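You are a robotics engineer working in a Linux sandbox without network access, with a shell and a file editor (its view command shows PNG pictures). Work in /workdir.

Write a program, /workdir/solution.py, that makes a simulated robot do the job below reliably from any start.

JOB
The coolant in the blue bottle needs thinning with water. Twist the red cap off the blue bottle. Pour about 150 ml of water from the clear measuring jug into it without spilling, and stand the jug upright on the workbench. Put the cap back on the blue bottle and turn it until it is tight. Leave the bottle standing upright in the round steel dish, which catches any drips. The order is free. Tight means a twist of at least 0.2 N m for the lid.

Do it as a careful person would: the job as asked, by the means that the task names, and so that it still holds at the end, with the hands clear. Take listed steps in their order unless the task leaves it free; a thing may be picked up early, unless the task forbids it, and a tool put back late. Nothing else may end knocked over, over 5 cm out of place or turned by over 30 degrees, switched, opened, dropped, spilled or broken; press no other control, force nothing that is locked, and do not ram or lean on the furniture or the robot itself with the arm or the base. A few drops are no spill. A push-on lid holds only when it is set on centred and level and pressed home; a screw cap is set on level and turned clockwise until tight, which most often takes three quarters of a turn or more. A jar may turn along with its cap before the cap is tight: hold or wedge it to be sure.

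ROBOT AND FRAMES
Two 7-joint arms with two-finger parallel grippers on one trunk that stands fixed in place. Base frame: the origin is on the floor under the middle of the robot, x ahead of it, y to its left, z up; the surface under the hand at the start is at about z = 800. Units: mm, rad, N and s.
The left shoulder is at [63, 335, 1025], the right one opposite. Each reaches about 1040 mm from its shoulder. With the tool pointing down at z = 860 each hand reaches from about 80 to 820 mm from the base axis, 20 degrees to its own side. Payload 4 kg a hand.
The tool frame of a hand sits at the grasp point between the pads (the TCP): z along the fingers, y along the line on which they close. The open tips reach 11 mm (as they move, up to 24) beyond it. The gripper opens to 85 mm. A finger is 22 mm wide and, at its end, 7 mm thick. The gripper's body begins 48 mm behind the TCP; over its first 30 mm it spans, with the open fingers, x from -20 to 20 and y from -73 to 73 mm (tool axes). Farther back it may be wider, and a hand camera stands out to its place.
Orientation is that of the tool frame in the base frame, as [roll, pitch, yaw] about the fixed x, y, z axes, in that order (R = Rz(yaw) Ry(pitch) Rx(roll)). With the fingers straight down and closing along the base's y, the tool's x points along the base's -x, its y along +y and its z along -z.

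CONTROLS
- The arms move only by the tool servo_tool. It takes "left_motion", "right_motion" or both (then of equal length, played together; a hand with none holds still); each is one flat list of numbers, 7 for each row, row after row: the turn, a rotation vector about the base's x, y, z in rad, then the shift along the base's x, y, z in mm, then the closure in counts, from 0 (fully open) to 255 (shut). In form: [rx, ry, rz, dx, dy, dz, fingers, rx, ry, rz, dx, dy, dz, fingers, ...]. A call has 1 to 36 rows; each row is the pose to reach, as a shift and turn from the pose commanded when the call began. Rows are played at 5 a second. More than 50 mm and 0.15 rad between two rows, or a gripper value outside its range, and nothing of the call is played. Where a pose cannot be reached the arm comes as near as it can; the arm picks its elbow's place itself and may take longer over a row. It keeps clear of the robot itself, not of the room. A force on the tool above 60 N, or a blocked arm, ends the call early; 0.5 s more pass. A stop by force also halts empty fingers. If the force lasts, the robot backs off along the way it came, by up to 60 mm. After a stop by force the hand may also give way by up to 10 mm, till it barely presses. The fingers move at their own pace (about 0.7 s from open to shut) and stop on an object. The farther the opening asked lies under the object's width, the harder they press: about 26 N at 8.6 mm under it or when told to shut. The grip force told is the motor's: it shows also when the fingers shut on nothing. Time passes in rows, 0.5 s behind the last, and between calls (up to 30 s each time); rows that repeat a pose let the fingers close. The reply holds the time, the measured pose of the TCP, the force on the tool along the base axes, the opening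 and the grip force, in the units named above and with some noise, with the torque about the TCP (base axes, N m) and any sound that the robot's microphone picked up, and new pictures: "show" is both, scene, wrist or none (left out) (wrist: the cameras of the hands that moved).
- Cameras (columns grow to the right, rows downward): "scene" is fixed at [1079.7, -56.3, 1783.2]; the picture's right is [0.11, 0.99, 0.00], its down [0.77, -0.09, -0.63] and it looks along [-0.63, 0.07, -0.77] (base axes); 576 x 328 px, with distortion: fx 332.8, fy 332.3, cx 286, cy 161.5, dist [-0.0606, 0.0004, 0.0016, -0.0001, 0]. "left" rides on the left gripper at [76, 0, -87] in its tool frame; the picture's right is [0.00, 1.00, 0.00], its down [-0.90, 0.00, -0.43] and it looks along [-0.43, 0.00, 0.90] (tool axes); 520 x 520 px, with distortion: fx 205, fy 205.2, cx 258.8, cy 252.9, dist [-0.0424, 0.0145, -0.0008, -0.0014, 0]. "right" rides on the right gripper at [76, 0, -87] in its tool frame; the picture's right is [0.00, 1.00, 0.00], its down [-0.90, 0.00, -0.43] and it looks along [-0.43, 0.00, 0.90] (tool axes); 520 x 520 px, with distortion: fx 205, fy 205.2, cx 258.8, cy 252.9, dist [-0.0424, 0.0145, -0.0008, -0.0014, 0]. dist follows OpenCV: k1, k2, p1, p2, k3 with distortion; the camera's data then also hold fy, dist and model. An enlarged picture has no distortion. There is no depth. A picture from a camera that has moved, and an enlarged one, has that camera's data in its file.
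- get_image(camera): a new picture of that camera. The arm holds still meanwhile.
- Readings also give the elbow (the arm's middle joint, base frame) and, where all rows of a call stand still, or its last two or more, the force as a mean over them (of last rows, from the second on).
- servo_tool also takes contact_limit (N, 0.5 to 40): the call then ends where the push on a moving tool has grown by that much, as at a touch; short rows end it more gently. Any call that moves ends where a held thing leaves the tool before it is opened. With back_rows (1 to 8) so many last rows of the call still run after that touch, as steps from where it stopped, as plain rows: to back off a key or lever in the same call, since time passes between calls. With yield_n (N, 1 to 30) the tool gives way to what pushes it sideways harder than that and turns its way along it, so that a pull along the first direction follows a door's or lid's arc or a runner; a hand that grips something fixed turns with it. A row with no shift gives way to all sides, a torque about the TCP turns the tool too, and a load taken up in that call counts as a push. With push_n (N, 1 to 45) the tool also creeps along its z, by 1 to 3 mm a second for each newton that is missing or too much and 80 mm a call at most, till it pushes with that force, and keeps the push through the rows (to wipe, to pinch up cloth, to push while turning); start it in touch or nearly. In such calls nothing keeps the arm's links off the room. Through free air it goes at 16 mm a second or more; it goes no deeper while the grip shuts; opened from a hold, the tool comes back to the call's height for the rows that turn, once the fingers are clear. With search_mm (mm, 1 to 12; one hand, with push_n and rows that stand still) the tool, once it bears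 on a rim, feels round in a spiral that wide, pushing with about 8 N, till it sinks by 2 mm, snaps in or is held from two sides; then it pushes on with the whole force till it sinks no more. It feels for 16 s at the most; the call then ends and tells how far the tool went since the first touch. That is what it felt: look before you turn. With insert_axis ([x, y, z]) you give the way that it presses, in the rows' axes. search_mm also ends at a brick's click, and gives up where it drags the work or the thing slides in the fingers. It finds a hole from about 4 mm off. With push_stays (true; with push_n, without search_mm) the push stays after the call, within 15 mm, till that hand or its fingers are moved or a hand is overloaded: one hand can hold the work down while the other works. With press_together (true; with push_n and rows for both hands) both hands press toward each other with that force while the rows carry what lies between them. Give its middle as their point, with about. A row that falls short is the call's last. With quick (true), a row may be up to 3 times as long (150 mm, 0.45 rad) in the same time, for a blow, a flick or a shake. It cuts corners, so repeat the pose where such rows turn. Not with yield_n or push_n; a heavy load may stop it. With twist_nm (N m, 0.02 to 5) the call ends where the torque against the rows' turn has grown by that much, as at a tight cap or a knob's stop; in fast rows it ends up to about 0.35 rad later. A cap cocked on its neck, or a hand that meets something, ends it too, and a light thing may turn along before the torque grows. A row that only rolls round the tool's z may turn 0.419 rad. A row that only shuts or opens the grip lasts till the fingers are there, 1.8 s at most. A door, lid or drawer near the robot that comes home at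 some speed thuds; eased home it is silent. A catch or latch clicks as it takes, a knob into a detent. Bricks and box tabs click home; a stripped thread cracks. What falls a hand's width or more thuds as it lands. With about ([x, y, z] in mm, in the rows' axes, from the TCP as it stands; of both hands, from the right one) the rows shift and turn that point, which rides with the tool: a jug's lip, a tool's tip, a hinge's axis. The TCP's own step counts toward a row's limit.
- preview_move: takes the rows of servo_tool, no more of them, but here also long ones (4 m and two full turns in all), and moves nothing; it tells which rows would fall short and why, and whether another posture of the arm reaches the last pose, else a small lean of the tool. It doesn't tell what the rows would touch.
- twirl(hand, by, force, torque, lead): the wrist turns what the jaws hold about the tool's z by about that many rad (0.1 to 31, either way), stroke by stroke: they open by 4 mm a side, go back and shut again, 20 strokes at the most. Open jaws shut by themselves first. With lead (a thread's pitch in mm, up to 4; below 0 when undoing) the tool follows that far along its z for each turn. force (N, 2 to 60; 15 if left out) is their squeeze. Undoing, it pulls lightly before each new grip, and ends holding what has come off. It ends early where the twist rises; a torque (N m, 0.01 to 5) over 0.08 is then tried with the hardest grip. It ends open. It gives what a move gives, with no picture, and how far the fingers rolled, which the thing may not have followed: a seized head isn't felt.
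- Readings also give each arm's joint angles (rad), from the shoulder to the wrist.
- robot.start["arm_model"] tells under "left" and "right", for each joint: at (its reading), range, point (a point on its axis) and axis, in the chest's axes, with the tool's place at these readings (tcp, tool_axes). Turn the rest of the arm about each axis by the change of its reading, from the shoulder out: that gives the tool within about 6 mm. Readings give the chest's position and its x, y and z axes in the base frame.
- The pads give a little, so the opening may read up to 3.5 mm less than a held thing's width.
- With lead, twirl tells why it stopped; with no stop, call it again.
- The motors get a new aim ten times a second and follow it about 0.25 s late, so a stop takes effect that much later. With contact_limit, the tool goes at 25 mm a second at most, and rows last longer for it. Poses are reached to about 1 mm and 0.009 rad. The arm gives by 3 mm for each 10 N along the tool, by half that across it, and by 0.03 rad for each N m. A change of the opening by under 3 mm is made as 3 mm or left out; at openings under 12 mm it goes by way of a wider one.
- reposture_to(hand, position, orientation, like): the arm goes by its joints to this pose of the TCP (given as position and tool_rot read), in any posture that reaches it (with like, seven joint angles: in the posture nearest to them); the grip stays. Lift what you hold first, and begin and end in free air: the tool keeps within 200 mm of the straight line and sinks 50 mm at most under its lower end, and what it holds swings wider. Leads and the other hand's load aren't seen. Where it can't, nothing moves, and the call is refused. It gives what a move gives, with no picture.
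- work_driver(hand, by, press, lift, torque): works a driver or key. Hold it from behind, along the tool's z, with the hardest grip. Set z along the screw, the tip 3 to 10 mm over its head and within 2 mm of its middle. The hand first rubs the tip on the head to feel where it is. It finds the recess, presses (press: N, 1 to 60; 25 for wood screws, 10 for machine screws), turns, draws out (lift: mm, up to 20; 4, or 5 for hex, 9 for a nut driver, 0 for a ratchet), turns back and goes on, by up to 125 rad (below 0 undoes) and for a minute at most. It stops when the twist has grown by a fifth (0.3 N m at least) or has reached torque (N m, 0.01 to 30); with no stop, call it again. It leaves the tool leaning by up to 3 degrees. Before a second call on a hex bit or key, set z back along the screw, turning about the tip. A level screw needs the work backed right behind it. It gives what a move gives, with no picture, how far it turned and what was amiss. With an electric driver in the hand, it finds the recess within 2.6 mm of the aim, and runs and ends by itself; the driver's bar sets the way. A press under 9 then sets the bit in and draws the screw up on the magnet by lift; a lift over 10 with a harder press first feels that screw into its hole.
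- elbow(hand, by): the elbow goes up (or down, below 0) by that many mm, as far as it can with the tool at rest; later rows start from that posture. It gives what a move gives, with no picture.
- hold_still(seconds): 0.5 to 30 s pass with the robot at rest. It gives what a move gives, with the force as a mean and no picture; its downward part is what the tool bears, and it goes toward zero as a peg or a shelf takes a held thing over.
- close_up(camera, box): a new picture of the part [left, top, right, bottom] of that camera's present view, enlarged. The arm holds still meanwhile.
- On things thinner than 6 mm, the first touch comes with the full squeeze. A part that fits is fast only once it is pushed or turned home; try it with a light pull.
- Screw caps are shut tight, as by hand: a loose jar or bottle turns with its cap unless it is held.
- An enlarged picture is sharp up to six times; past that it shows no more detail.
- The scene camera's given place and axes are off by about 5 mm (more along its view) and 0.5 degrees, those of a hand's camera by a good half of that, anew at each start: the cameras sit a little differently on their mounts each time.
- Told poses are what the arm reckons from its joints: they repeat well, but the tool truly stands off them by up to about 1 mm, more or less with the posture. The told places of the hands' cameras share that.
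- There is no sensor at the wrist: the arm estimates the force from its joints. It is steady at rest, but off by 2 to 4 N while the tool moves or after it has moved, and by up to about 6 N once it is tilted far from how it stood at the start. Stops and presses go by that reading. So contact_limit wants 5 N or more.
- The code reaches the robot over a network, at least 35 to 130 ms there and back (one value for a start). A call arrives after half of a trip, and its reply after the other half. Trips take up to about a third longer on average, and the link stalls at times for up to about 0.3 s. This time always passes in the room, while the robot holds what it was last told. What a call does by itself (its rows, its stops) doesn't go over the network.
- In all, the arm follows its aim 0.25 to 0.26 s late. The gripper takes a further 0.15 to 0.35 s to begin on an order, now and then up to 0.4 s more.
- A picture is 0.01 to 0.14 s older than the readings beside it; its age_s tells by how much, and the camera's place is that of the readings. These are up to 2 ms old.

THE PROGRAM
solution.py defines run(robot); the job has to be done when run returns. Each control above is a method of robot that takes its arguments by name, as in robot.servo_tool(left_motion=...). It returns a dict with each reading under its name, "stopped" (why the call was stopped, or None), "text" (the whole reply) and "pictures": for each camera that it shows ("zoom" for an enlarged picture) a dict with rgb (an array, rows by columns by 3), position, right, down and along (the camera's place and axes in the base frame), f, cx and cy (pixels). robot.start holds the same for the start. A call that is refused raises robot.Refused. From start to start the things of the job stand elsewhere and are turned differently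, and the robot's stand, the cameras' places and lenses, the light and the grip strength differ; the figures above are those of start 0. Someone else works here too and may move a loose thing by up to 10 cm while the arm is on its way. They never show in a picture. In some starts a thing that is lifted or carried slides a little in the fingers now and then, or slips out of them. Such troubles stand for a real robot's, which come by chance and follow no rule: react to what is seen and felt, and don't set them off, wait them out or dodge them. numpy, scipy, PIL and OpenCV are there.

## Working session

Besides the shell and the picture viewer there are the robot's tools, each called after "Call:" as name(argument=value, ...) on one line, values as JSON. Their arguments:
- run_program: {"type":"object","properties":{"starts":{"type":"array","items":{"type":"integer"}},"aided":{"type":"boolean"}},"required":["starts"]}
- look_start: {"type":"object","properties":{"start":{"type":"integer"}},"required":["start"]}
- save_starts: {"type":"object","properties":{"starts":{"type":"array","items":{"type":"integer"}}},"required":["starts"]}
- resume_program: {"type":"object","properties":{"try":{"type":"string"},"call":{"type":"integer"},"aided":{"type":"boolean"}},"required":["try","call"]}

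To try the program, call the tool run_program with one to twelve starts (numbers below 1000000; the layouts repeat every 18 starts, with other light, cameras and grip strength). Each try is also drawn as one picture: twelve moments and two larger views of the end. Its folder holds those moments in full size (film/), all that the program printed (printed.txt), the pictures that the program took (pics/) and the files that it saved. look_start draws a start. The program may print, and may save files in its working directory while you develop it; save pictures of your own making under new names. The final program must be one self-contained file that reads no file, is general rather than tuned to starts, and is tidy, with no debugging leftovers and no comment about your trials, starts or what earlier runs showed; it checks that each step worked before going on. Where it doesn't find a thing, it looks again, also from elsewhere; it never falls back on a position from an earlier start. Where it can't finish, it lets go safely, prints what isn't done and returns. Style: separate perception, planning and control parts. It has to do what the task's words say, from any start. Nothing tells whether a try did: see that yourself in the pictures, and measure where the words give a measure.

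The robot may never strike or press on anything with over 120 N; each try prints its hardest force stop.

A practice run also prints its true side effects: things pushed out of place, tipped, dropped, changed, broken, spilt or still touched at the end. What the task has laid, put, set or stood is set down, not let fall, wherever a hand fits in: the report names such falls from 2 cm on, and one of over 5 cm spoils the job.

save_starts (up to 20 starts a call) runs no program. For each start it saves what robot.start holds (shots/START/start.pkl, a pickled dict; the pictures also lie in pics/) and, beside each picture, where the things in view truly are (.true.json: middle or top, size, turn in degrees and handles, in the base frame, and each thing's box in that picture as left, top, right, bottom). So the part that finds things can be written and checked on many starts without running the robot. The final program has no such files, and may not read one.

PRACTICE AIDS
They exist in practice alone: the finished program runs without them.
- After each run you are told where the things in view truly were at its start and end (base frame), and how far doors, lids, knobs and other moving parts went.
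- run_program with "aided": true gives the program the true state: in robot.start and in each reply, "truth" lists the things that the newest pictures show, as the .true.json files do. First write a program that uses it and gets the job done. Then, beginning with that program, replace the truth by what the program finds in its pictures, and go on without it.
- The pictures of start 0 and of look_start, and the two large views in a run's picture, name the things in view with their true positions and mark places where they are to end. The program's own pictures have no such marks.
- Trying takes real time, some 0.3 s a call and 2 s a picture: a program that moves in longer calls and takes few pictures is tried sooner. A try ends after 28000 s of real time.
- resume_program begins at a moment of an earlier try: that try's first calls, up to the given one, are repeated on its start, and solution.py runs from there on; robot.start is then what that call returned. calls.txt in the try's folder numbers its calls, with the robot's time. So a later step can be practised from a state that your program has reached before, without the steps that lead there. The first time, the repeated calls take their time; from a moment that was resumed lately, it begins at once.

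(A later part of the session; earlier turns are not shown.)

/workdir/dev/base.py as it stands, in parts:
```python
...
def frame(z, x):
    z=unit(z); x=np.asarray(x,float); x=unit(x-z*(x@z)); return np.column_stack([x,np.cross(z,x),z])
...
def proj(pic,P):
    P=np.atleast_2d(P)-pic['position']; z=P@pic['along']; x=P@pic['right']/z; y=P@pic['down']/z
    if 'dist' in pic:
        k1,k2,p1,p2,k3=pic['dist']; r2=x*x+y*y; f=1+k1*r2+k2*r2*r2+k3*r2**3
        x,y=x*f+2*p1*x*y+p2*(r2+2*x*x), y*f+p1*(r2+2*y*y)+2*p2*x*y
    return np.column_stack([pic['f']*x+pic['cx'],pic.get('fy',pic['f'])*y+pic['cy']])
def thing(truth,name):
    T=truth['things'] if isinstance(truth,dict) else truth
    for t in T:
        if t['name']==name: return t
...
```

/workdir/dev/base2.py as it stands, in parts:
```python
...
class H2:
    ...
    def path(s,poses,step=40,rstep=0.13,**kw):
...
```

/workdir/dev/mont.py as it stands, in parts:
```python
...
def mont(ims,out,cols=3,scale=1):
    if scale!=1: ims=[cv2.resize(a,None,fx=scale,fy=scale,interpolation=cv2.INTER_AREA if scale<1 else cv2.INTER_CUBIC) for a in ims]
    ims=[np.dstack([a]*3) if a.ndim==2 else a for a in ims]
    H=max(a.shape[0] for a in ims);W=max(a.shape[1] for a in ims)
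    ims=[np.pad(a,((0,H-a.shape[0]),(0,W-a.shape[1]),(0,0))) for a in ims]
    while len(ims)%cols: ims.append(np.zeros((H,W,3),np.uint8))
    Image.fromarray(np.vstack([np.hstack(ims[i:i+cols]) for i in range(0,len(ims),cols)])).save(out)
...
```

View /workdir/v/a.png

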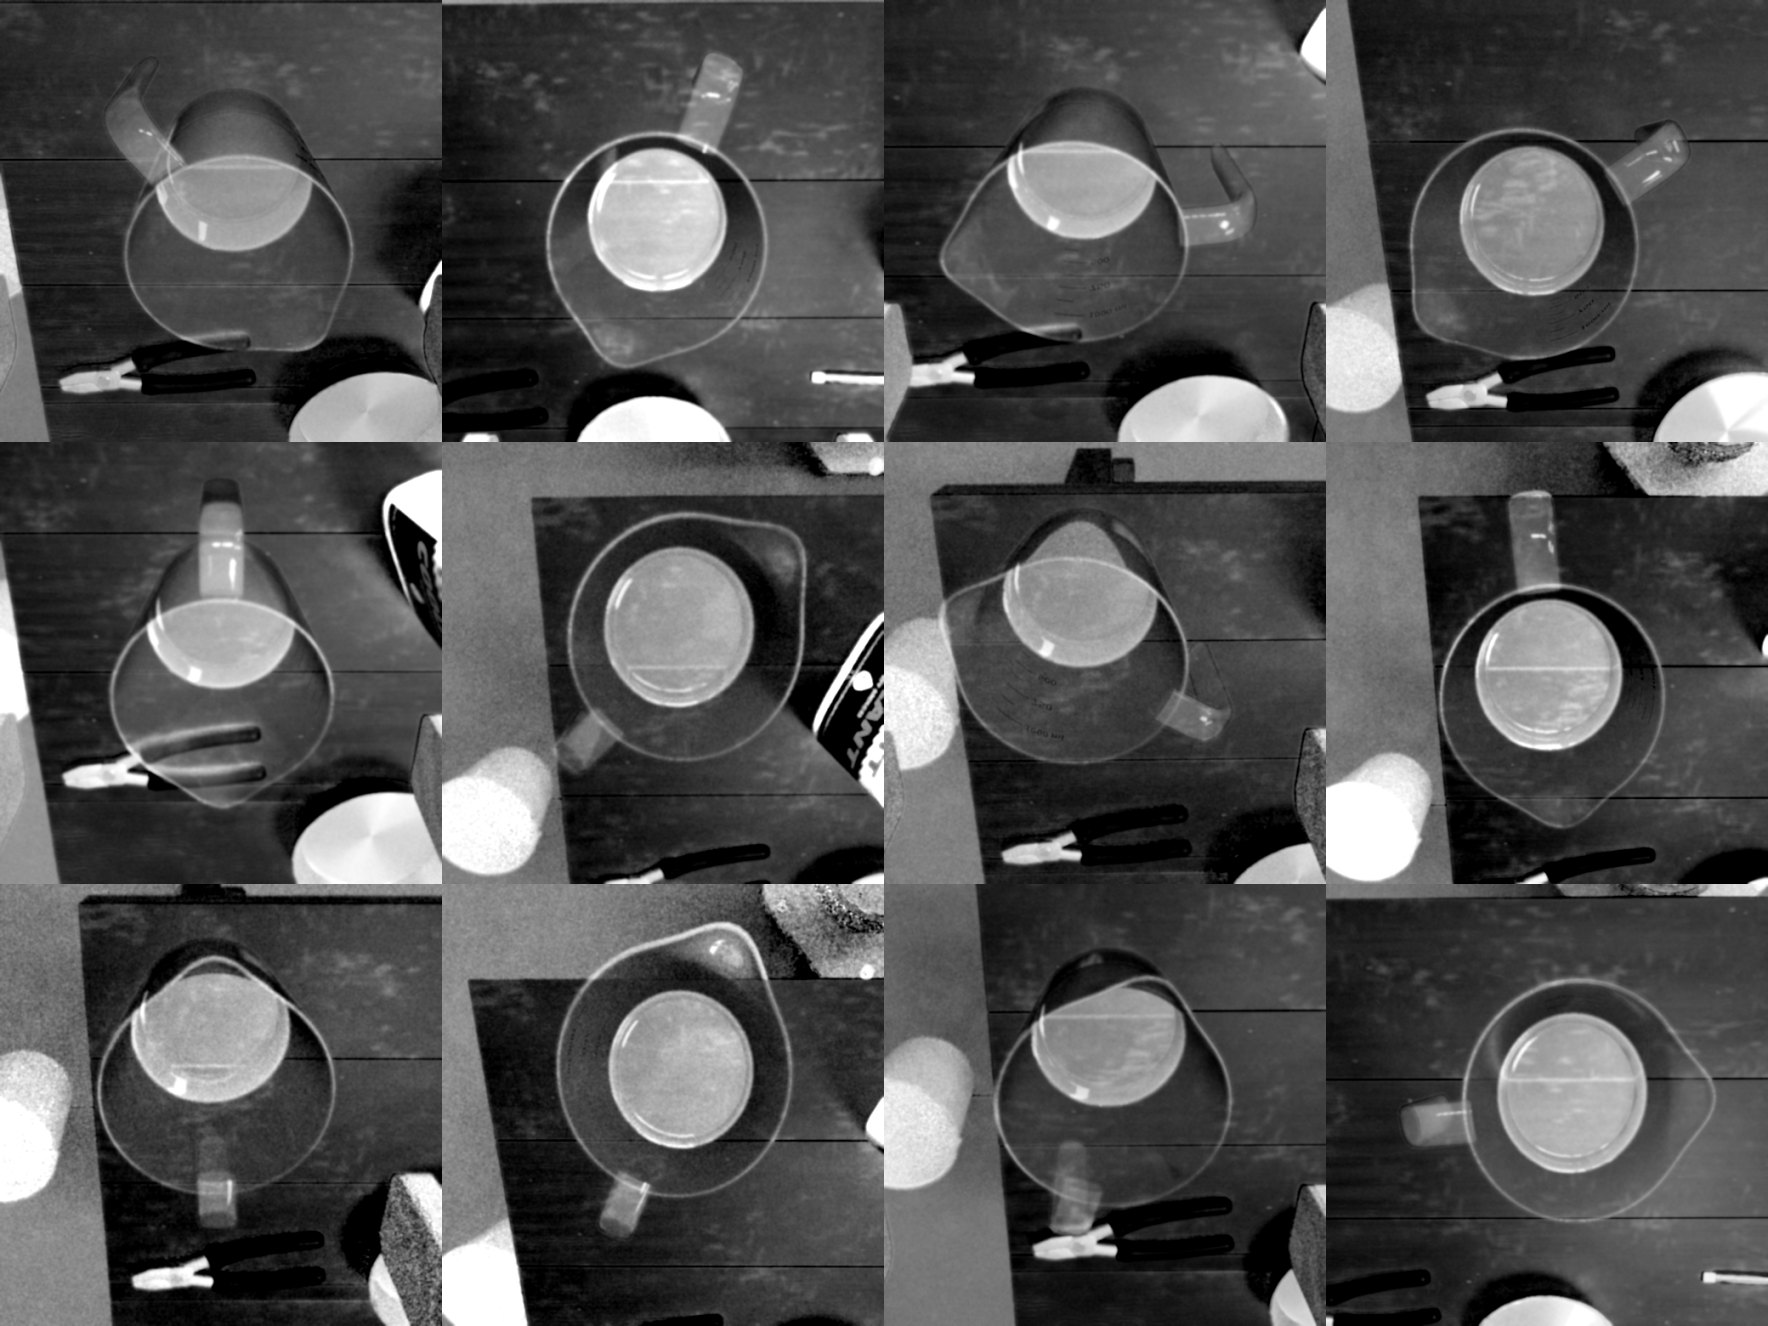

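```bash
mkdir -p /workdir/src; cd /workdir; cat > dev/t9.py <<'E'
exec(open('dev/base.py').read())
import cv2,sys
from scipy.ndimage import map_coordinates
from scipy.optimize import least_squares
sys.path.insert(0,'dev'); from mont import mont
def haze(rgb,s=1.0):
    a=cv2.GaussianBlur(rgb.astype(np.float32),(0,0),s); r=(a[...,2]+2)/((a[...,0]+a[...,1])/2+2); k=np.percentile(r,25); return (r-k)/(1-k)
def samp(pic,im,P):
    uv=proj(pic,P.reshape(-1,3)); return map_coordinates(im,[uv[:,1],uv[:,0]],order=1,cval=0).reshape(P.shape[:-1])
phi=np.radians(np.arange(-180,180,1.)); rr=np.arange(50,110,0.25)
acc=[];acc2=[]
for s in range(18,30):
    d=pickle.load(open(f'runs/005_start{s}/data.pkl','rb')); pic=d['pics'][3]; h=haze(pic['rgb'])
    J=thing(d['truth'],'measuring jug'); yaw=np.radians(J['yaw']+180); c=np.array(J['centre'][:2])+14*np.array([np.cos(yaw),np.sin(yaw)]); c0=c.copy(); y0=yaw
    def polar(c,yaw,z=945):
        P=np.stack([c[0]+rr[None]*np.cos(phi+yaw)[:,None],c[1]+rr[None]*np.sin(phi+yaw)[:,None],np.full((360,len(rr)),z)],-1); return samp(pic,h,P)
    for it in range(3):
        I=polar(c,yaw); rid=I[:,8:-8]-np.maximum(I[:,:-16],I[:,16:]); r=rr[8:-8]
        sel=np.abs(phi)>np.radians(60); rp=r[np.argmax(rid*(r<67),1)]
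        A=np.c_[np.cos(phi+yaw),np.sin(phi+yaw),np.ones(360)]
        f=least_squares(lambda x:(A@x-rp)[sel],[0,0,59],loss='cauchy',f_scale=0.4).x; c=c+f[:2]
    rp=r[np.argmax(rid*(r<78),1)]
    from scipy.ndimage import median_filter
    rp=median_filter(rp,5); w=np.clip(rp-f[2]-2,0,15)*(np.abs(phi)<0.7); dy=(w*phi).sum()/w.sum(); yaw+=dy
    print(s,(c-c0).round(1),f[2].round(2),np.degrees(dy).round(1),rp[170:190].max()-f[2])
    I=polar(c,yaw); sc=59/f[2]; acc.append(np.array([np.interp(rr,rr*sc,x) for x in I]))
    g=np.arange(-110,110,0.25); X,Y=np.meshgrid(g,g); X=X/sc;Y=Y/sc
    acc2.append(samp(pic,h,np.stack([c[0]+X*np.cos(yaw)-Y*np.sin(yaw),c[1]+X*np.sin(yaw)+Y*np.cos(yaw),X*0+945],-1)))
M=np.median(acc,0); M=(M+np.roll(M[::-1],1,0))/2
rid=M[:,8:-8]-(M[:,:-16]+M[:,16:])/2; rp=rr[8:-8][np.argmax(rid*(rr[8:-8]<78),1)]
print([(a,rp[180+a]) for a in range(0,62,2)])
mont([np.clip(40+np.median(acc2,0)*400,0,255).astype(np.uint8)],'v/a.png',1)
E
python3 dev/t9.py
```

```text
18 [-1.7  0.1] 58.8 -0.4 11.950600335058645
19 [-1.8  1.4] 56.83 -0.0 10.665743051776879
20 [ 2.7 -1.8] 58.25 -0.3 11.252779228742206
21 [ 3.9 -0.6] 58.83 -0.1 10.920726963998291
22 [-1.5 -0.2] 57.28 5.2 9.468689703054572
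23 [-3.  1.] 58.2 -0.2 11.5498407212051
24 [-0.6 -5.8] 58.17 0.6 11.333465881827337
25 [3.1 0.3] 58.54 -0.0 11.206940063027417
26 [-2.8 -3.6] 58.57 -0.3 10.934033233467758
27 [-2.3  1.9] 57.71 0.2 11.040042459397974
28 [ 3.3 -0.5] 58.65 -0.1 11.353205082244806
29 [0.9 1.9] 58.06 -0.4 11.186095868751472
[(0, np.float64(71.25)), (2, np.float64(70.75)), (4, np.float64(70.25)), (6, np.float64(69.5)), (8, np.float64(68.5)), (10, np.float64(67.5)), (12, np.float64(66.25)), (14, np.float64(65.0)), (16, np.float64(64.25)), (18, np.float64(63.0)), (20, np.float64(62.25)), (22, np.float64(61.5)), (24, np.float64(60.75)), (26, np.float64(60.25)), (28, np.float64(60.0)), (30, np.float64(59.5)), (32, np.float64(59.25)), (34, np.float64(59.0)), (36, np.float64(59.25)), (38, np.float64(59.0)), (40, np.float64(59.0)), (42, np.float64(59.0)), (44, np.float64(59.0)), (46, np.float64(59.0)), (48, np.float64(59.0)), (50, np.float64(59.0)), (52, np.float64(59.0)), (54, np.float64(59.0)), (56, np.float64(58.75)), (58, np.float64(59.0)), (60, np.float64(58.75))]
```

View /workdir/v/a.png

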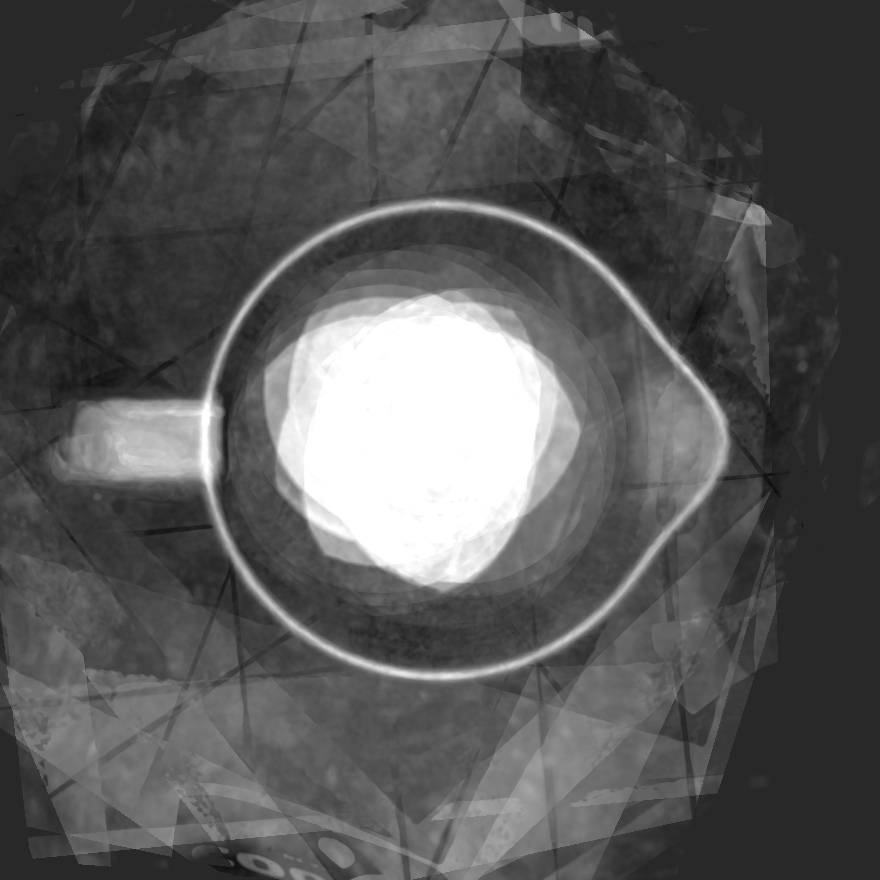

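```bash
cd /workdir; cat > src/10_head.py <<'E'
"""Thin the coolant: uncap the bottle, pour 150 ml of water in, recap it, stand it in the dish.

Units are mm, degrees, N and ml; places are in the base frame unless said otherwise.
"""
import math
import warnings
from dataclasses import dataclass
from functools import cached_property

import cv2
import numpy as np
from scipy.ndimage import map_coordinates
from scipy.optimize import least_squares
from scipy.spatial.transform import Rotation

# ----------------------------------------------------------------------------------------------
# The job and the shapes of its things
# ----------------------------------------------------------------------------------------------

DOSE = 150.0
BENCH = 800.0

CAP_RADIUS, CAP_HEIGHT = 20.0, 22.0
BOTTLE_LENGTH, BOTTLE_WIDTH = 117.0, 58.0
SHOULDER_HEIGHT, NECK_TOP, MOUTH_HEIGHT, BOTTLE_HEIGHT = 140.0, 210.0, 223.0, 226.0
NECK_RADIUS = 17.0

DISH_RADIUS, DISH_HEIGHT, DISH_FLOOR = 74.0, 42.0, 14.0

# The jug's own frame: origin under the middle of its body, x toward the spout, z up.
JUG_HEIGHT, RIM_RADIUS = 145.0, 58.2
SPOUT_LENGTH, SPOUT_WIDTH = 12.1, 17.0
HANDLE_REACH, HANDLE_TOP, HANDLE_WIDTH = 100.0, 135.0, 21.0
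LIP = np.array([72.5, 0.0, 144.5])

UP = np.array([0.0, 0.0, 1.0])


class Failed(Exception):
    """A step did not work and cannot be put right."""


def unit(v):
    return np.asarray(v, float) / np.linalg.norm(v)


def wrap(angle):
    return (angle + 180.0) % 360.0 - 180.0


def at(xy, z):
    return np.array([xy[0], xy[1], z], float)


def toward(angle):
    return np.array([math.cos(math.radians(angle)), math.sin(math.radians(angle)), 0.0])


def bearing(v):
    return math.degrees(math.atan2(v[1], v[0]))


def gap(a, b):
    """Distance between two places as seen from above."""
    return math.hypot(a[0] - b[0], a[1] - b[1])


def rotation(vector):
    return Rotation.from_rotvec(vector).as_matrix()


def turn_between(old, new):
    return Rotation.from_matrix(new @ old.T).as_rotvec()


def about_y(angle):
    return rotation([0.0, math.radians(angle), 0.0])


def about_z(angle):
    return rotation([0.0, 0.0, math.radians(angle)])


def ring(radius, z, count=72):
    a = np.arange(count) * 2 * np.pi / count
    return np.column_stack([radius * np.cos(a), radius * np.sin(a), np.full(count, float(z))])


def jug_inner_radius(height):
    return 49.0 + 0.06 * height


def jug_rim(count=180):
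    """The rim's middle line and its outward normals, in the jug's frame."""
    angle = wrap(np.arange(count) * 360.0 / count)
    points = ring(RIM_RADIUS + SPOUT_LENGTH * np.exp(-(angle / SPOUT_WIDTH) ** 2), JUG_HEIGHT, count)
    normals = np.cross(np.roll(points, -1, 0) - np.roll(points, 1, 0), UP)
    return points, normals / np.linalg.norm(normals, axis=1, keepdims=True)


def bottle_outline(place, yaw):
    """Points whose hull is the standing bottle."""
    circle = ring(1.0, 0.0, 24)
    body = np.sign(circle) * np.abs(circle) ** 0.4 * [BOTTLE_LENGTH / 2, BOTTLE_WIDTH / 2, 0]
    points = np.vstack([body, body + SHOULDER_HEIGHT * UP, ring(CAP_RADIUS, BOTTLE_HEIGHT, 24)])
    return points @ about_z(yaw).T + at(place, BENCH)


@dataclass
class Bottle:
    place: np.ndarray
    yaw: float


@dataclass
class Jug:
    place: np.ndarray
    yaw: float
    score: float


E
cat > src/20_perception.py <<'E'
# ----------------------------------------------------------------------------------------------
# Perception: from pictures to places
# ----------------------------------------------------------------------------------------------

class Mount:
    """How far a hand camera truly sits off its given place: shift and turn in its own axes."""

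    def __init__(self):
        self.error = np.zeros(6)


class View:
    """A picture with the geometry of its camera."""

    def __init__(self, picture, mount):
        self.picture, self.mount = picture, mount
        self.rgb = np.asarray(picture["rgb"], np.float32)
        self.focal = np.array([picture["f"], picture.get("fy", picture["f"])], float)
        self.centre = np.array([picture["cx"], picture["cy"]], float)
        self.dist = picture.get("dist")
        given = np.column_stack([picture["right"], picture["down"], picture["along"]])
        self.given_axes = Rotation.from_matrix(given).as_matrix()

    @property
    def origin(self):
        return self.picture["position"] + self.given_axes @ self.mount.error[:3]

    @property
    def axes(self):
        return self.given_axes @ rotation(self.mount.error[3:])

    def _distortion(self, xy):
        k1, k2, p1, p2, k3 = self.dist
        x, y = xy[..., 0], xy[..., 1]
        r2 = x * x + y * y
        radial = r2 * (k1 + r2 * (k2 + r2 * k3))
        return np.stack([x * radial + 2 * p1 * x * y + p2 * (r2 + 2 * x * x),
                         y * radial + p1 * (r2 + 2 * y * y) + 2 * p2 * x * y], -1)

    def project(self, points):
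        local = (np.asarray(points) - self.origin) @ self.axes
        xy = np.clip(local[..., :2] / np.maximum(local[..., 2:], 1e-3), -2.5, 2.5)
        if self.dist is not None:
            xy = xy + self._distortion(xy)
        return xy * self.focal + self.centre

    def rays(self, pixels):
        xy = seen = (np.asarray(pixels, float) - self.centre) / self.focal
        for _ in range(0 if self.dist is None else 8):
            xy = seen - self._distortion(xy)
        return np.concatenate([xy, np.ones_like(xy[..., :1])], -1) @ self.axes.T

    def on_plane(self, pixels, z):
        rays, origin = self.rays(pixels), self.origin
        return origin + rays * (z - origin[2]) / rays[..., 2:]

    def scale(self, point):
        """Pixels for each mm at a point."""
        return self.focal[0] / max((point - self.origin) @ self.axes[:, 2], 1.0)

    def sample(self, image, points):
        """An image's values where these points show; NaN outside the picture."""
        pixels = self.project(points)
        return map_coordinates(image, [pixels[..., 1], pixels[..., 0]], order=1, cval=np.nan)

    def silhouette(self, points):
        mask = np.zeros(self.rgb.shape[:2], np.uint8)
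        hull = cv2.convexHull(np.round(self.project(points) * 8).astype(np.int32))
        return cv2.fillConvexPoly(mask, hull, 1, shift=3)

    @cached_property
    def smooth(self):
        return cv2.GaussianBlur(self.rgb, (0, 0), 0.6 if self.dist is not None else 1.0)

    @cached_property
    def red(self):
        r, g, b = cv2.split(self.smooth)
        return np.minimum(r - g, r - 2 * g + b) / (r + g + b + 30)

    @cached_property
    def blue(self):
        r, g, b = cv2.split(self.smooth)
        return np.minimum(b - r, 2 * (b - g)) / (r + g + b + 30)

    @cached_property
    def haze(self):
        """Blue against yellow: low on wood, raised by clear plastic, water and steel."""
        r, g, b = cv2.split(self.smooth)
        return np.minimum((b + 2) / ((r + g) / 2 + 2), 1.2)

    @cached_property
    def fingers(self):
        """Where the camera's own gripper hides the room."""
        dark = (self.smooth.max(2) < 75) & (self.haze > 0.8)
        dark[:int(self.centre[1])] = False
        _, labels = cv2.connectedComponents(dark.astype(np.uint8))
        own = np.isin(labels, labels[-10:]) & dark
        return cv2.dilate(own.astype(np.uint8), np.ones((15, 15), np.uint8)) > 0


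class Grid:
    """A square of the room as seen from straight above."""

    def __init__(self, centre, half, step):
        self.step = step
        ticks = np.arange(-half, half + step / 2, step)
        self.xy = np.stack(np.meshgrid(ticks + centre[0], ticks + centre[1], indexing="ij"), -1)

    def points(self, z):
        return np.concatenate([self.xy, np.full_like(self.xy[..., :1], z)], -1)

    def band_mean(self, image, inner, outer):
        """Round each cell, the mean of the known values between two radii, and their share."""
        n = int(outer / self.step) + 1
        radius = np.hypot(*np.mgrid[-n:n + 1, -n:n + 1]) * self.step
        kernel = ((radius >= inner) & (radius <= outer)).astype(np.float32)
        kernel /= kernel.sum()
        known = np.isfinite(image).astype(np.float32)
        share = cv2.filter2D(known, -1, kernel, borderType=cv2.BORDER_CONSTANT)
        total = cv2.filter2D(np.nan_to_num(image).astype(np.float32), -1, kernel,
                             borderType=cv2.BORDER_CONSTANT)
        return total / np.maximum(share, 1e-3), share

    def peaks(self, score, floor, spacing, count):
        score, found = score.copy(), []
        while len(found) < count and score.max() > floor:
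            place = self.xy[np.unravel_index(score.argmax(), score.shape)]
            found.append(place)
            score[np.linalg.norm(self.xy - place, axis=-1) < spacing] = -np.inf
        return found


def blobs(mask, least):
    contours, _ = cv2.findContours(mask.astype(np.uint8), cv2.RETR_EXTERNAL, cv2.CHAIN_APPROX_NONE)
    return [c[:, 0].astype(float) for c in contours if cv2.contourArea(c) >= least]


def peak_offsets(profiles, offsets):
    """For each profile, where it peaks and how high."""
    profiles = np.nan_to_num(profiles)
    rows = np.arange(len(profiles))
    k = profiles[:, 1:-1].argmax(1) + 1
    before, top, after = profiles[rows, k - 1], profiles[rows, k], profiles[rows, k + 1]
    fraction = np.clip(0.5 * (after - before) / np.maximum(2 * top - before - after, 1e-6), -1, 1)
    return offsets[k] + fraction * (offsets[1] - offsets[0]), top


# The cap and the bottle

def cap_misfit(view, contour, top):
    """How far the rays of a contour pass outside an upright cap with this top."""
    upper = view.on_plane(contour, top[2] - 1.0)[:, :2] - top[:2]
    lower = view.on_plane(contour, top[2] - CAP_HEIGHT)[:, :2] - top[:2]
    along = lower - upper
    share = np.clip(-(upper * along).sum(1) / np.maximum((along * along).sum(1), 1e-9), 0, 1)
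    return np.linalg.norm(upper + share[:, None] * along, axis=1) - CAP_RADIUS


def find_caps(view, top_z):
    """Every red thing that has the outline of the cap with its top at this height."""
    caps = []
    for contour in blobs(cv2.morphologyEx(np.uint8(view.red > 0.1), cv2.MORPH_CLOSE, np.ones((3, 3))), 25):
        if view.rays(contour)[:, 2].max() > -0.3:
            continue
        guess = view.on_plane(contour.mean(0), top_z - CAP_HEIGHT / 2)
        size = math.sqrt(cv2.contourArea(np.float32(contour))) / view.scale(guess)
        if not 20 < size < 70:
            continue
        contour = contour[::len(contour) // 120 + 1]
        fit = least_squares(lambda xy: cap_misfit(view, contour, at(xy, top_z)), guess[:2],
                            loss="cauchy", f_scale=1.0)
        if np.mean(np.abs(fit.fun) < 2.0 + 1.0 / view.scale(guess)) > 0.6:
            caps.append((at(fit.x, top_z), contour))
    return caps


def find_bottle(view):
    """The red cap that stands on a blue body, and how that body is turned."""
    blue = view.blue > 0.1
    best = None
    for top, contour in find_caps(view, BENCH + BOTTLE_HEIGHT):
        def overlap(yaw):
            inside = view.silhouette(bottle_outline(top, yaw)) > 0
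            return (blue[inside].sum() - 0.2 * inside.sum()) / view.scale(top) ** 2
        coarse = max(range(0, 180, 10), key=overlap)
        yaws = coarse + np.arange(-10, 11.0)
        scores = np.array([overlap(yaw) for yaw in yaws])
        if scores.max() > 300 and (best is None or scores.max() > best[0]):
            best = scores.max(), Bottle(top[:2], yaws[scores > 0.99 * scores.max()].mean())
    return best and best[1]


def calibrate(mount, sightings, top):
    """Find a camera's mount error from outlines of one cap, seen from several sides."""
    spread = np.array([3.0, 3.0, 4.0, 0.006, 0.006, 0.006])

    def residuals(x):
        mount.error = x[:6] * spread
        place = at(x[6:], top[2])
        outlines = [cap_misfit(view, contour, place) for view, contour in sightings]
        return np.concatenate(outlines + [0.5 * x[:6]])

    fit = least_squares(residuals, np.r_[mount.error / spread, top[:2]], loss="soft_l1", f_scale=0.5)
    residuals(fit.x)
    return fit.x[6:], np.median(np.abs(fit.fun))


# The jug and the dish

def grey_discs(views, grid, z, radius):
    """How much each cell looks like the middle of a grey disc that lies over wood."""
    total, weight = 0.0, 0.0
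    for view in views:
        hidden = view.fingers | (view.blue > 0.1)
        image = view.sample(np.where(hidden, np.nan, view.haze), grid.points(z))
        core, _ = grid.band_mean(image, 0, 0.6 * radius)
        inside, seen_inside = grid.band_mean(image, 0.6 * radius, radius - 4)
        outside, seen_outside = grid.band_mean(image, radius + 4, radius + 18)
        seen = np.clip(2 * np.minimum(seen_inside, seen_outside) - 0.7, 0, 1)
        total = total + seen * (np.minimum(core, inside) - outside)
        weight = weight + seen
    return total / np.maximum(weight, 0.7)


def rim_ridge(view, points, normals):
    """How much paler the picture is on a line than on both sides of it."""
    side = normals * max(2.2, 1.5 / view.scale(points.reshape(-1, 3).mean(0)))
    beside = np.maximum(view.sample(view.haze, points - side), view.sample(view.haze, points + side))
    return np.nan_to_num(view.sample(view.haze, points) - beside)


def find_jug(view, near, reach):
    """Fit the rim, with its spout, and the handle to a close view from above."""
    z = BENCH + JUG_HEIGHT
    grid = Grid(near, reach + 70, 1.0)
    image = np.nan_to_num(view.sample(view.haze, grid.points(z)), nan=1.0).astype(np.float32)
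    ridge = np.minimum(cv2.morphologyEx(image, cv2.MORPH_TOPHAT, np.ones((6, 6))), 0.06)
    votes = (grid.band_mean(ridge, RIM_RADIUS - 1.5, RIM_RADIUS + 1.5)[0]
             - grid.band_mean(ridge, RIM_RADIUS + 3, RIM_RADIUS + 7)[0])
    votes[np.linalg.norm(grid.xy - near[:2], axis=-1) > reach] = -1
    fits = [fit_jug(view, place) for place in grid.peaks(votes, 0.0, 10, 3)]
    best = max(fits, key=lambda jug: jug.score, default=None)
    return best if best and best.score > 0.5 else None


def fit_jug(view, place):
    rim, normals = jug_rim()
    offsets = np.arange(-4, 4.1, 0.25)
    along = np.linspace(RIM_RADIUS + 8, HANDLE_REACH - 10, 8)
    handle = np.stack(np.meshgrid(-along, [-16, -6, 0, 6, 16], [HANDLE_TOP], indexing="ij"), -1)[:, :, 0]

    def profiles(place, yaw, part=slice(None)):
        turn = about_z(yaw)
        outward = (normals[part] @ turn.T)[:, None]
        line = (rim[part] @ turn.T + at(place, BENCH))[:, None]
        return rim_ridge(view, line + offsets[:, None] * outward, outward)

    def evidence(yaw):
        spout = np.clip(profiles(place, yaw, np.arange(-8, 9))[:, 8:-8].max(1), 0, 0.04).mean()
        grey = view.sample(view.haze, handle @ about_z(yaw).T + at(place, BENCH))
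        raised = np.nan_to_num(grey[:, 1:4].mean(1) - np.maximum(grey[:, 0], grey[:, 4]))
        return spout + 0.5 * np.clip(raised, -0.03, 0.08).mean()

    yaw = max(np.arange(0, 360, 3.0), key=evidence)
    for _ in range(3):
        shift, height = peak_offsets(profiles(place, yaw), offsets)
        turn = about_z(yaw)
        outward, line = normals @ turn.T, rim @ turn.T
        lever = np.cross(line, outward)[:, 2] * math.pi / 180
        terms = np.column_stack([outward[:, :2], lever, np.ones(len(rim))])
        weight = np.clip(height / 0.03, 0, 1)
        fit = least_squares(lambda x: weight * (terms @ x - shift), np.zeros(4), loss="cauchy", f_scale=0.3)
        place, yaw = place + fit.x[:2], yaw + fit.x[2]
    score = np.mean((height > 0.012) & (np.abs(terms @ fit.x - shift) < 0.8))
    return Jug(place, wrap(yaw), score)


def water_level(view, jug):
    """Height of the water's edge on the jug's far wall, seen through the opening."""
    away = bearing(jug.place - view.origin[:2])
    outward = np.array([toward(away + a) for a in np.arange(-55, 56, 2.0)])
    heights = np.arange(6, 110, 0.25)
    wall = outward[:, None] * jug_inner_radius(heights)[:, None] + heights[:, None] * UP
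    grey = view.sample(view.haze, wall + at(jug.place, BENCH))
    drop = np.clip(np.nan_to_num(grey[:, :-16] - grey[:, 16:]), -0.2, 0.3)
    level, height = peak_offsets(drop.mean(0)[None], heights[8:-8])
    return level[0], height[0]


def find_dish(view, near, reach):
    """The middle of the dish's rim in a close view."""
    z = BENCH + DISH_HEIGHT
    grid = Grid(near, reach + 100, 2.0)
    image = view.sample(view.haze, grid.points(z))
    votes = (grid.band_mean(image, DISH_RADIUS - 10, DISH_RADIUS - 2)[0]
             - grid.band_mean(image, DISH_RADIUS + 2, DISH_RADIUS + 10)[0])
    votes[np.linalg.norm(grid.xy - near[:2], axis=-1) > reach] = -1
    outward = ring(1.0, 0.0, 120)
    offsets = np.arange(-8, 8.1, 0.5)
    best = None
    for place in grid.peaks(votes, 0.0, 15, 3):
        for _ in range(3):
            line = outward[:, None] * (DISH_RADIUS + offsets)[:, None] + at(place, z)
            grey = view.sample(view.haze, line)
            shift, height = peak_offsets(grey[:, :-6] - grey[:, 6:], offsets[3:-3])
            terms = np.column_stack([outward[:, :2], np.ones(len(outward))])
            weight = np.clip(height / 0.15, 0, 1)
            fit = least_squares(lambda x: np.r_[weight * (terms @ x - shift), x[2]], np.zeros(3),
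                                loss="cauchy", f_scale=0.7)
            place = place + fit.x[:2]
        score = np.mean((height > 0.06) & (np.abs(terms @ fit.x - shift) < 1.5))
        if best is None or score > best[1]:
            best = place, score, fit.x[2]
    return best


E
cat > dev/t10.py <<'E'
exec(open('src/10_head.py').read()+open('src/20_perception.py').read())
import pickle,sys,time,json
sys.path.insert(0,'dev'); from mont import mont
def thing(T,n):
    T=T['things'] if isinstance(T,dict) else T
    return next((t for t in T if t['name']==n),None)
for s in range(18,30):
    d=pickle.load(open(f'runs/005_start{s}/data.pkl','rb')); T=d['truth']
    J=thing(T,'measuring jug'); yaw=J['yaw']+180; c=np.array(J['centre'][:2])+14*toward(yaw)[:2]
    out=f'{s}'
    for i in (1,3,0,2):
        v=View(d['pics'][i],Mount()); t=time.time()
        j=find_jug(v,c+[20,-20],100)
        if j is None: out+=' | None'; continue
        out+=f' | {(j.place-c).round(1)} {wrap(j.yaw-yaw):.1f} s{j.score:.2f}'
        if i in(1,3): out+=' L%.1f %.2f'%water_level(v,j)
    print(out,round(time.time()-t,2))
E
python3 dev/t10.py
```

```text
18 | [-1.1  0.1] -0.0 s0.86 L53.1 0.15 | [-1.6  0.2] -0.3 s0.99 L51.7 0.11 | [-2.5  0.3] -1.0 s0.52 | [-2.3 -0.1] -1.5 s0.89 0.29
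19 | [-5.8  1.6] 0.3 s0.86 L40.4 0.15 | [-1.8  1.4] -0.2 s0.96 L37.9 0.11 | None | [-2.3  1.7] -0.3 s0.60 0.26
20 | [ 2.7 -2.3] -0.1 s0.84 L41.2 0.14 | [ 2.7 -1.8] -0.2 s0.98 L41.1 0.11 | None | [ 2.8 -0.9] -0.5 s0.68 0.25
21 | [ 4.5 -0.8] 0.4 s0.84 L45.6 0.15 | [ 3.8 -0.6] 0.1 s0.98 L46.1 0.12 | None | [ 3.3 -0.1] -1.0 s0.80 0.25
22 | [-3.9 -0.8] 0.1 s0.90 L41.9 0.14 | [-1.5 -0.2] 0.5 s0.94 L40.8 0.11 | None | [-2.5  0.4] 0.0 s0.69 0.25
23 | [-3.6  1.4] -0.4 s0.93 L47.3 0.13 | [-2.9  0.9] -0.0 s0.99 L45.1 0.09 | None | [-3.3  0.7] -0.5 s0.77 0.26
24 | [-0.8 -5.7] 1.0 s0.91 L46.9 0.13 | [-0.6 -5.9] 0.6 s0.96 L47.4 0.10 | None | [-1.5 -4.7] 2.3 s0.74 0.26
25 | [3.2 0.2] 0.1 s0.93 L51.8 0.16 | [3.1 0.3] -0.2 s0.98 L50.8 0.11 | None | [2.5 0.3] 0.5 s0.73 0.27
26 | [-2.3 -3.3] -0.1 s0.93 L50.3 0.14 | [-2.5 -3.5] -0.1 s0.97 L48.7 0.10 | None | [-3.  -3.3] 1.4 s0.60 0.25
27 | [-4.5  1.3] 0.2 s0.94 L40.0 0.15 | [-2.3  1.9] 0.3 s0.98 L38.0 0.11 | None | [-2.9  2.3] 1.2 s0.89 0.27
28 | [ 4.4 -0.5] 0.2 s0.93 L44.2 0.14 | [ 3.5 -0.5] -0.1 s0.99 L44.5 0.09 | None | [ 3.1 -0.4] 0.2 s0.65 0.24
29 | [-0.4  2. ] -0.5 s0.96 L53.1 0.15 | [0.9 1.9] -0.5 s1.00 L50.6 0.09 | None | [0.7 1.8] -0.1 s0.72 0.24
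```

```bash
cd /workdir; cat > dev/t11.py <<'E'
exec(open('src/10_head.py').read()+open('src/20_perception.py').read())
import pickle,sys,time,json,glob
sys.path.insert(0,'dev'); from mont import mont
def thing(T,n):
    T=T['things'] if isinstance(T,dict) else T
    return next((t for t in T if t['name']==n),None)
ims=[]
for s in range(18):
    d=pickle.load(open(f'shots/{s}/start.pkl','rb')); T=[]
    for f in glob.glob(f'shots/{s}/pics/*.true.json'):
        x=json.load(open(f)); T+=x['things'] if isinstance(x,dict) else x
    B=thing(T,'coolant bottle'); J=thing(T,'measuring jug'); yaw=J['yaw']+180; c=np.array(J['centre'][:2])+14*toward(yaw)[:2]; D=np.array(thing(T,'steel parts dish')['centre'][:2])
    out=f'{s:2d}'; V=[View(d['pictures'][k],Mount()) for k in('right','left')]
    for v in V+[View(d['pictures']['scene'],Mount())]:
        b=find_bottle(v); out+=' | None' if b is None else f" | {(b.place-B['centre'][:2]).round()} {wrap(2*(b.yaw-B['yaw']))/2:.0f}"
    g=Grid([600,-100],450,4.)
    sj=grey_discs(V[:1],g,BENCH+40,51); sd=grey_discs(V,g,BENCH+42,74)
    idx=lambda p:np.unravel_index(np.linalg.norm(g.xy-p,axis=-1).argmin(),sj.shape)
    out+=' J '+' '.join(f'{gap(p,c):.0f}:{sj[idx(p)]:.2f}' for p in g.peaks(sj,0.03,60,3))
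    out+=' D '+' '.join(f'{gap(p,D):.0f}:{sd[idx(p)]:.2f}' for p in g.peaks(sd,0.03,60,3))
    print(out)
    ims.append(np.clip(np.nan_to_num(V[0].sample(np.where(V[0].fingers,np.nan,V[0].haze),g.points(840)))*400-200,0,255).astype(np.uint8)); ims.append(np.clip(sj*1000+50,0,255).astype(np.uint8))
mont(ims,'v/a.png',8,0.95)
E
python3 dev/t11.py
```

```text
 0 | [0. 1.] 6 | None | [  5. -14.] 6 J 508:0.22 220:0.19 16:0.17 D 2:0.27 301:0.18 335:0.11
 1 | None | [-1. -3.] 9 | [  0. -10.] -11 J 486:0.16 519:0.14 248:0.14 D 6:0.22 229:0.12 218:0.11
 2 | None | [ 1. -1.] 7 | [-16.  11.] 10 J 503:0.21 563:0.15 9:0.13 D 2:0.25 281:0.13 256:0.10
 3 | None | [-3. -2.] 9 | [-17.   1.] -0 J 452:0.15 564:0.14 615:0.13 D 4:0.25 246:0.12 326:0.11
 4 | [3. 1.] -7 | [ 7. -9.] 6 | [ 1. -7.] 6 J 237:0.16 452:0.16 574:0.16 D 4:0.26 249:0.13 297:0.10
 5 | [-2.  1.] 8 | None | [-7. -1.] 9 J 528:0.20 326:0.17 344:0.15 D 4:0.25 340:0.12 311:0.12
 6 | [-5. -7.] 4 | [ 0. -0.] -6 | [4. 8.] -2 J 12:0.15 322:0.14 373:0.13 D 11:0.27 301:0.14 209:0.12
 7 | None | [ 1. -0.] -1 | [1. 2.] 2 J 496:0.20 302:0.12 5:0.12 D 5:0.25 301:0.15 332:0.10
 8 | [-3. -1.] -6 | [-6. -0.] 7 | [-6. -5.] -4 J 537:0.18 673:0.15 8:0.15 D 3:0.26 251:0.11 353:0.10
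 9 | [-2. -1.] -8 | [-1.  4.] 1 | [  6. -10.] -10 J 543:0.19 190:0.16 8:0.16 D 5:0.25 240:0.15 309:0.14
10 | [-0.  2.] -3 | [-0.  1.] 3 | [1. 0.] -8 J 493:0.22 628:0.16 334:0.13 D 2:0.27 289:0.13 315:0.10
11 | [-5. -1.] 5 | [-1. -2.] -1 | [-7.  6.] -11 J 522:0.23 468:0.16 10:0.15 D 5:0.27 307:0.12 341:0.09
12 | None | [ 2. -1.] 2 | [-2.  2.] -2 J 481:0.22 558:0.16 624:0.14 D 11:0.27 312:0.14 326:0.13
13 | None | [ 3. -3.] -3 | None J 525:0.19 567:0.15 609:0.15 D 6:0.27 312:0.12 212:0.11
14 | [4. 4.] 6 | [ 2. -1.] -4 | [ 2. -6.] -13 J 468:0.23 491:0.15 6:0.13 D 4:0.26 260:0.13 253:0.09
15 | [-1. -2.] 9 | None | [-10.  -2.] 12 J 458:0.20 605:0.14 9:0.13 D 4:0.24 165:0.12 262:0.11
16 | None | [0. 4.] -8 | [-10.  12.] -18 J 522:0.20 9:0.15 625:0.15 D 4:0.26 342:0.15 299:0.13
17 | [4. 3.] 8 | None | [-5.  1.] -3 J 508:0.22 335:0.20 663:0.15 D 8:0.23 286:0.13 325:0.12
```

View /workdir/v/a.png

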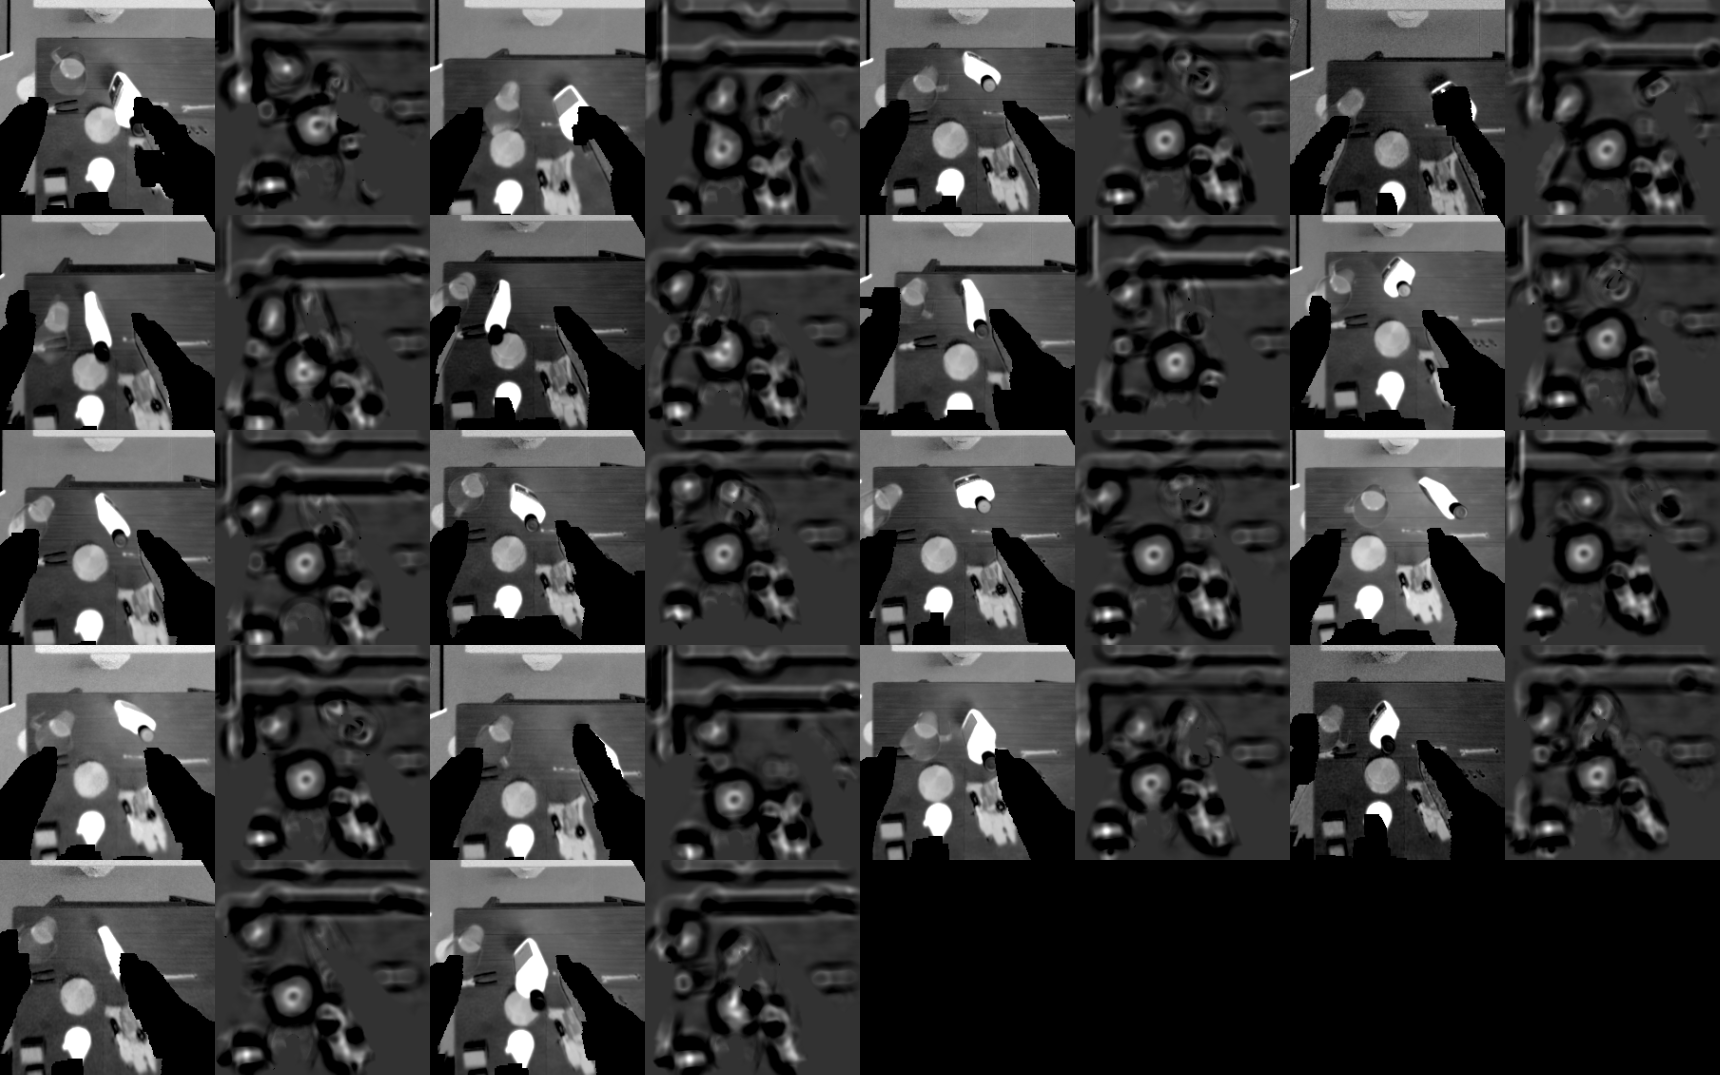

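```bash
cd /workdir; cat > dev/t12.py <<'E'
exec(open('src/10_head.py').read()+open('src/20_perception.py').read())
import pickle,sys,time,json,glob
sys.path.insert(0,'dev'); from mont import mont
def thing(T,n):
    T=T['things'] if isinstance(T,dict) else T
    return next((t for t in T if t['name']==n),None)
X,Y,Z=np.meshgrid(np.arange(-70,70.1,1.),np.arange(-40,40.1,1.),np.arange(100,230,5.),indexing='ij'); P=np.stack([X,Y,Z],-1)
acc=[]
for s in range(18):
    d=pickle.load(open(f'shots/{s}/start.pkl','rb')); T=[]
    for f in glob.glob(f'shots/{s}/pics/*.true.json'):
        x=json.load(open(f)); T+=x['things'] if isinstance(x,dict) else x
    B=thing(T,'coolant bottle')
    for k in ('right','left','scene'):
        v=View(d['pictures'][k],Mount()); b=find_bottle(v)
        if b is None: continue
        m=((v.blue>0.12)|(v.red>0.15))&(cv2.dilate(v.silhouette(bottle_outline(b.place,B['yaw'])),np.ones((13,13)))>0)
        n,l,st,_=cv2.connectedComponentsWithStats(cv2.morphologyEx(np.uint8(m),cv2.MORPH_CLOSE,np.ones((5,5)))); m=l==1+st[1:,4].argmax()
        h=cv2.convexHull(np.argwhere(m)[:,::-1].astype(np.int32)); m=cv2.fillConvexPoly(np.zeros(m.shape,np.uint8),h,1).astype(np.float32)
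        acc.append(np.nan_to_num(v.sample(m,P@about_z(B['yaw']).T+at(b.place,BENCH))))
A=np.mean(acc,0); A=(A+A[::-1]+A[:,::-1]+A[::-1,::-1])/4
for k in range(Z.shape[2]):
    m=A[...,k]>0.9
    if m.any(): print(Z[0,0,k],X[...,k][m].max(),Y[...,k][m].max(),m.sum()/(4*X[...,k][m].max()*Y[...,k][m].max()+1e-9))
E
python3 dev/t12.py
```

```text
100.0 58.0 24.0 0.838541666666516
105.0 58.0 25.0 0.8543103448274388
110.0 58.0 25.0 0.8922413793101909
115.0 58.0 26.0 0.8907493368698788
120.0 58.0 27.0 0.8893678160918119
125.0 58.0 27.0 0.9136334610471082
130.0 59.0 28.0 0.8866525423727472
135.0 58.0 28.0 0.9120997536944409
140.0 58.0 28.0 0.9145628078816326
145.0 58.0 29.0 0.8791617122471939
150.0 57.0 29.0 0.8725045372049497
155.0 55.0 29.0 0.8653605015672624
160.0 53.0 28.0 0.8785377358489085
165.0 51.0 27.0 0.8818082788669422
170.0 48.0 27.0 0.8717206790121774
175.0 46.0 26.0 0.867265886287444
180.0 43.0 26.0 0.8521914132377342
185.0 41.0 25.0 0.8412195121949166
190.0 38.0 24.0 0.8495065789471355
195.0 35.0 23.0 0.8599378881984907
200.0 32.0 22.0 0.8710937499996907
205.0 30.0 21.0 0.8448412698409346
210.0 27.0 20.0 0.8495370370366437
215.0 24.0 18.0 0.8848379629624509
220.0 21.0 17.0 0.8578431372543013
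225.0 17.0 16.0 0.8115808823521953
```

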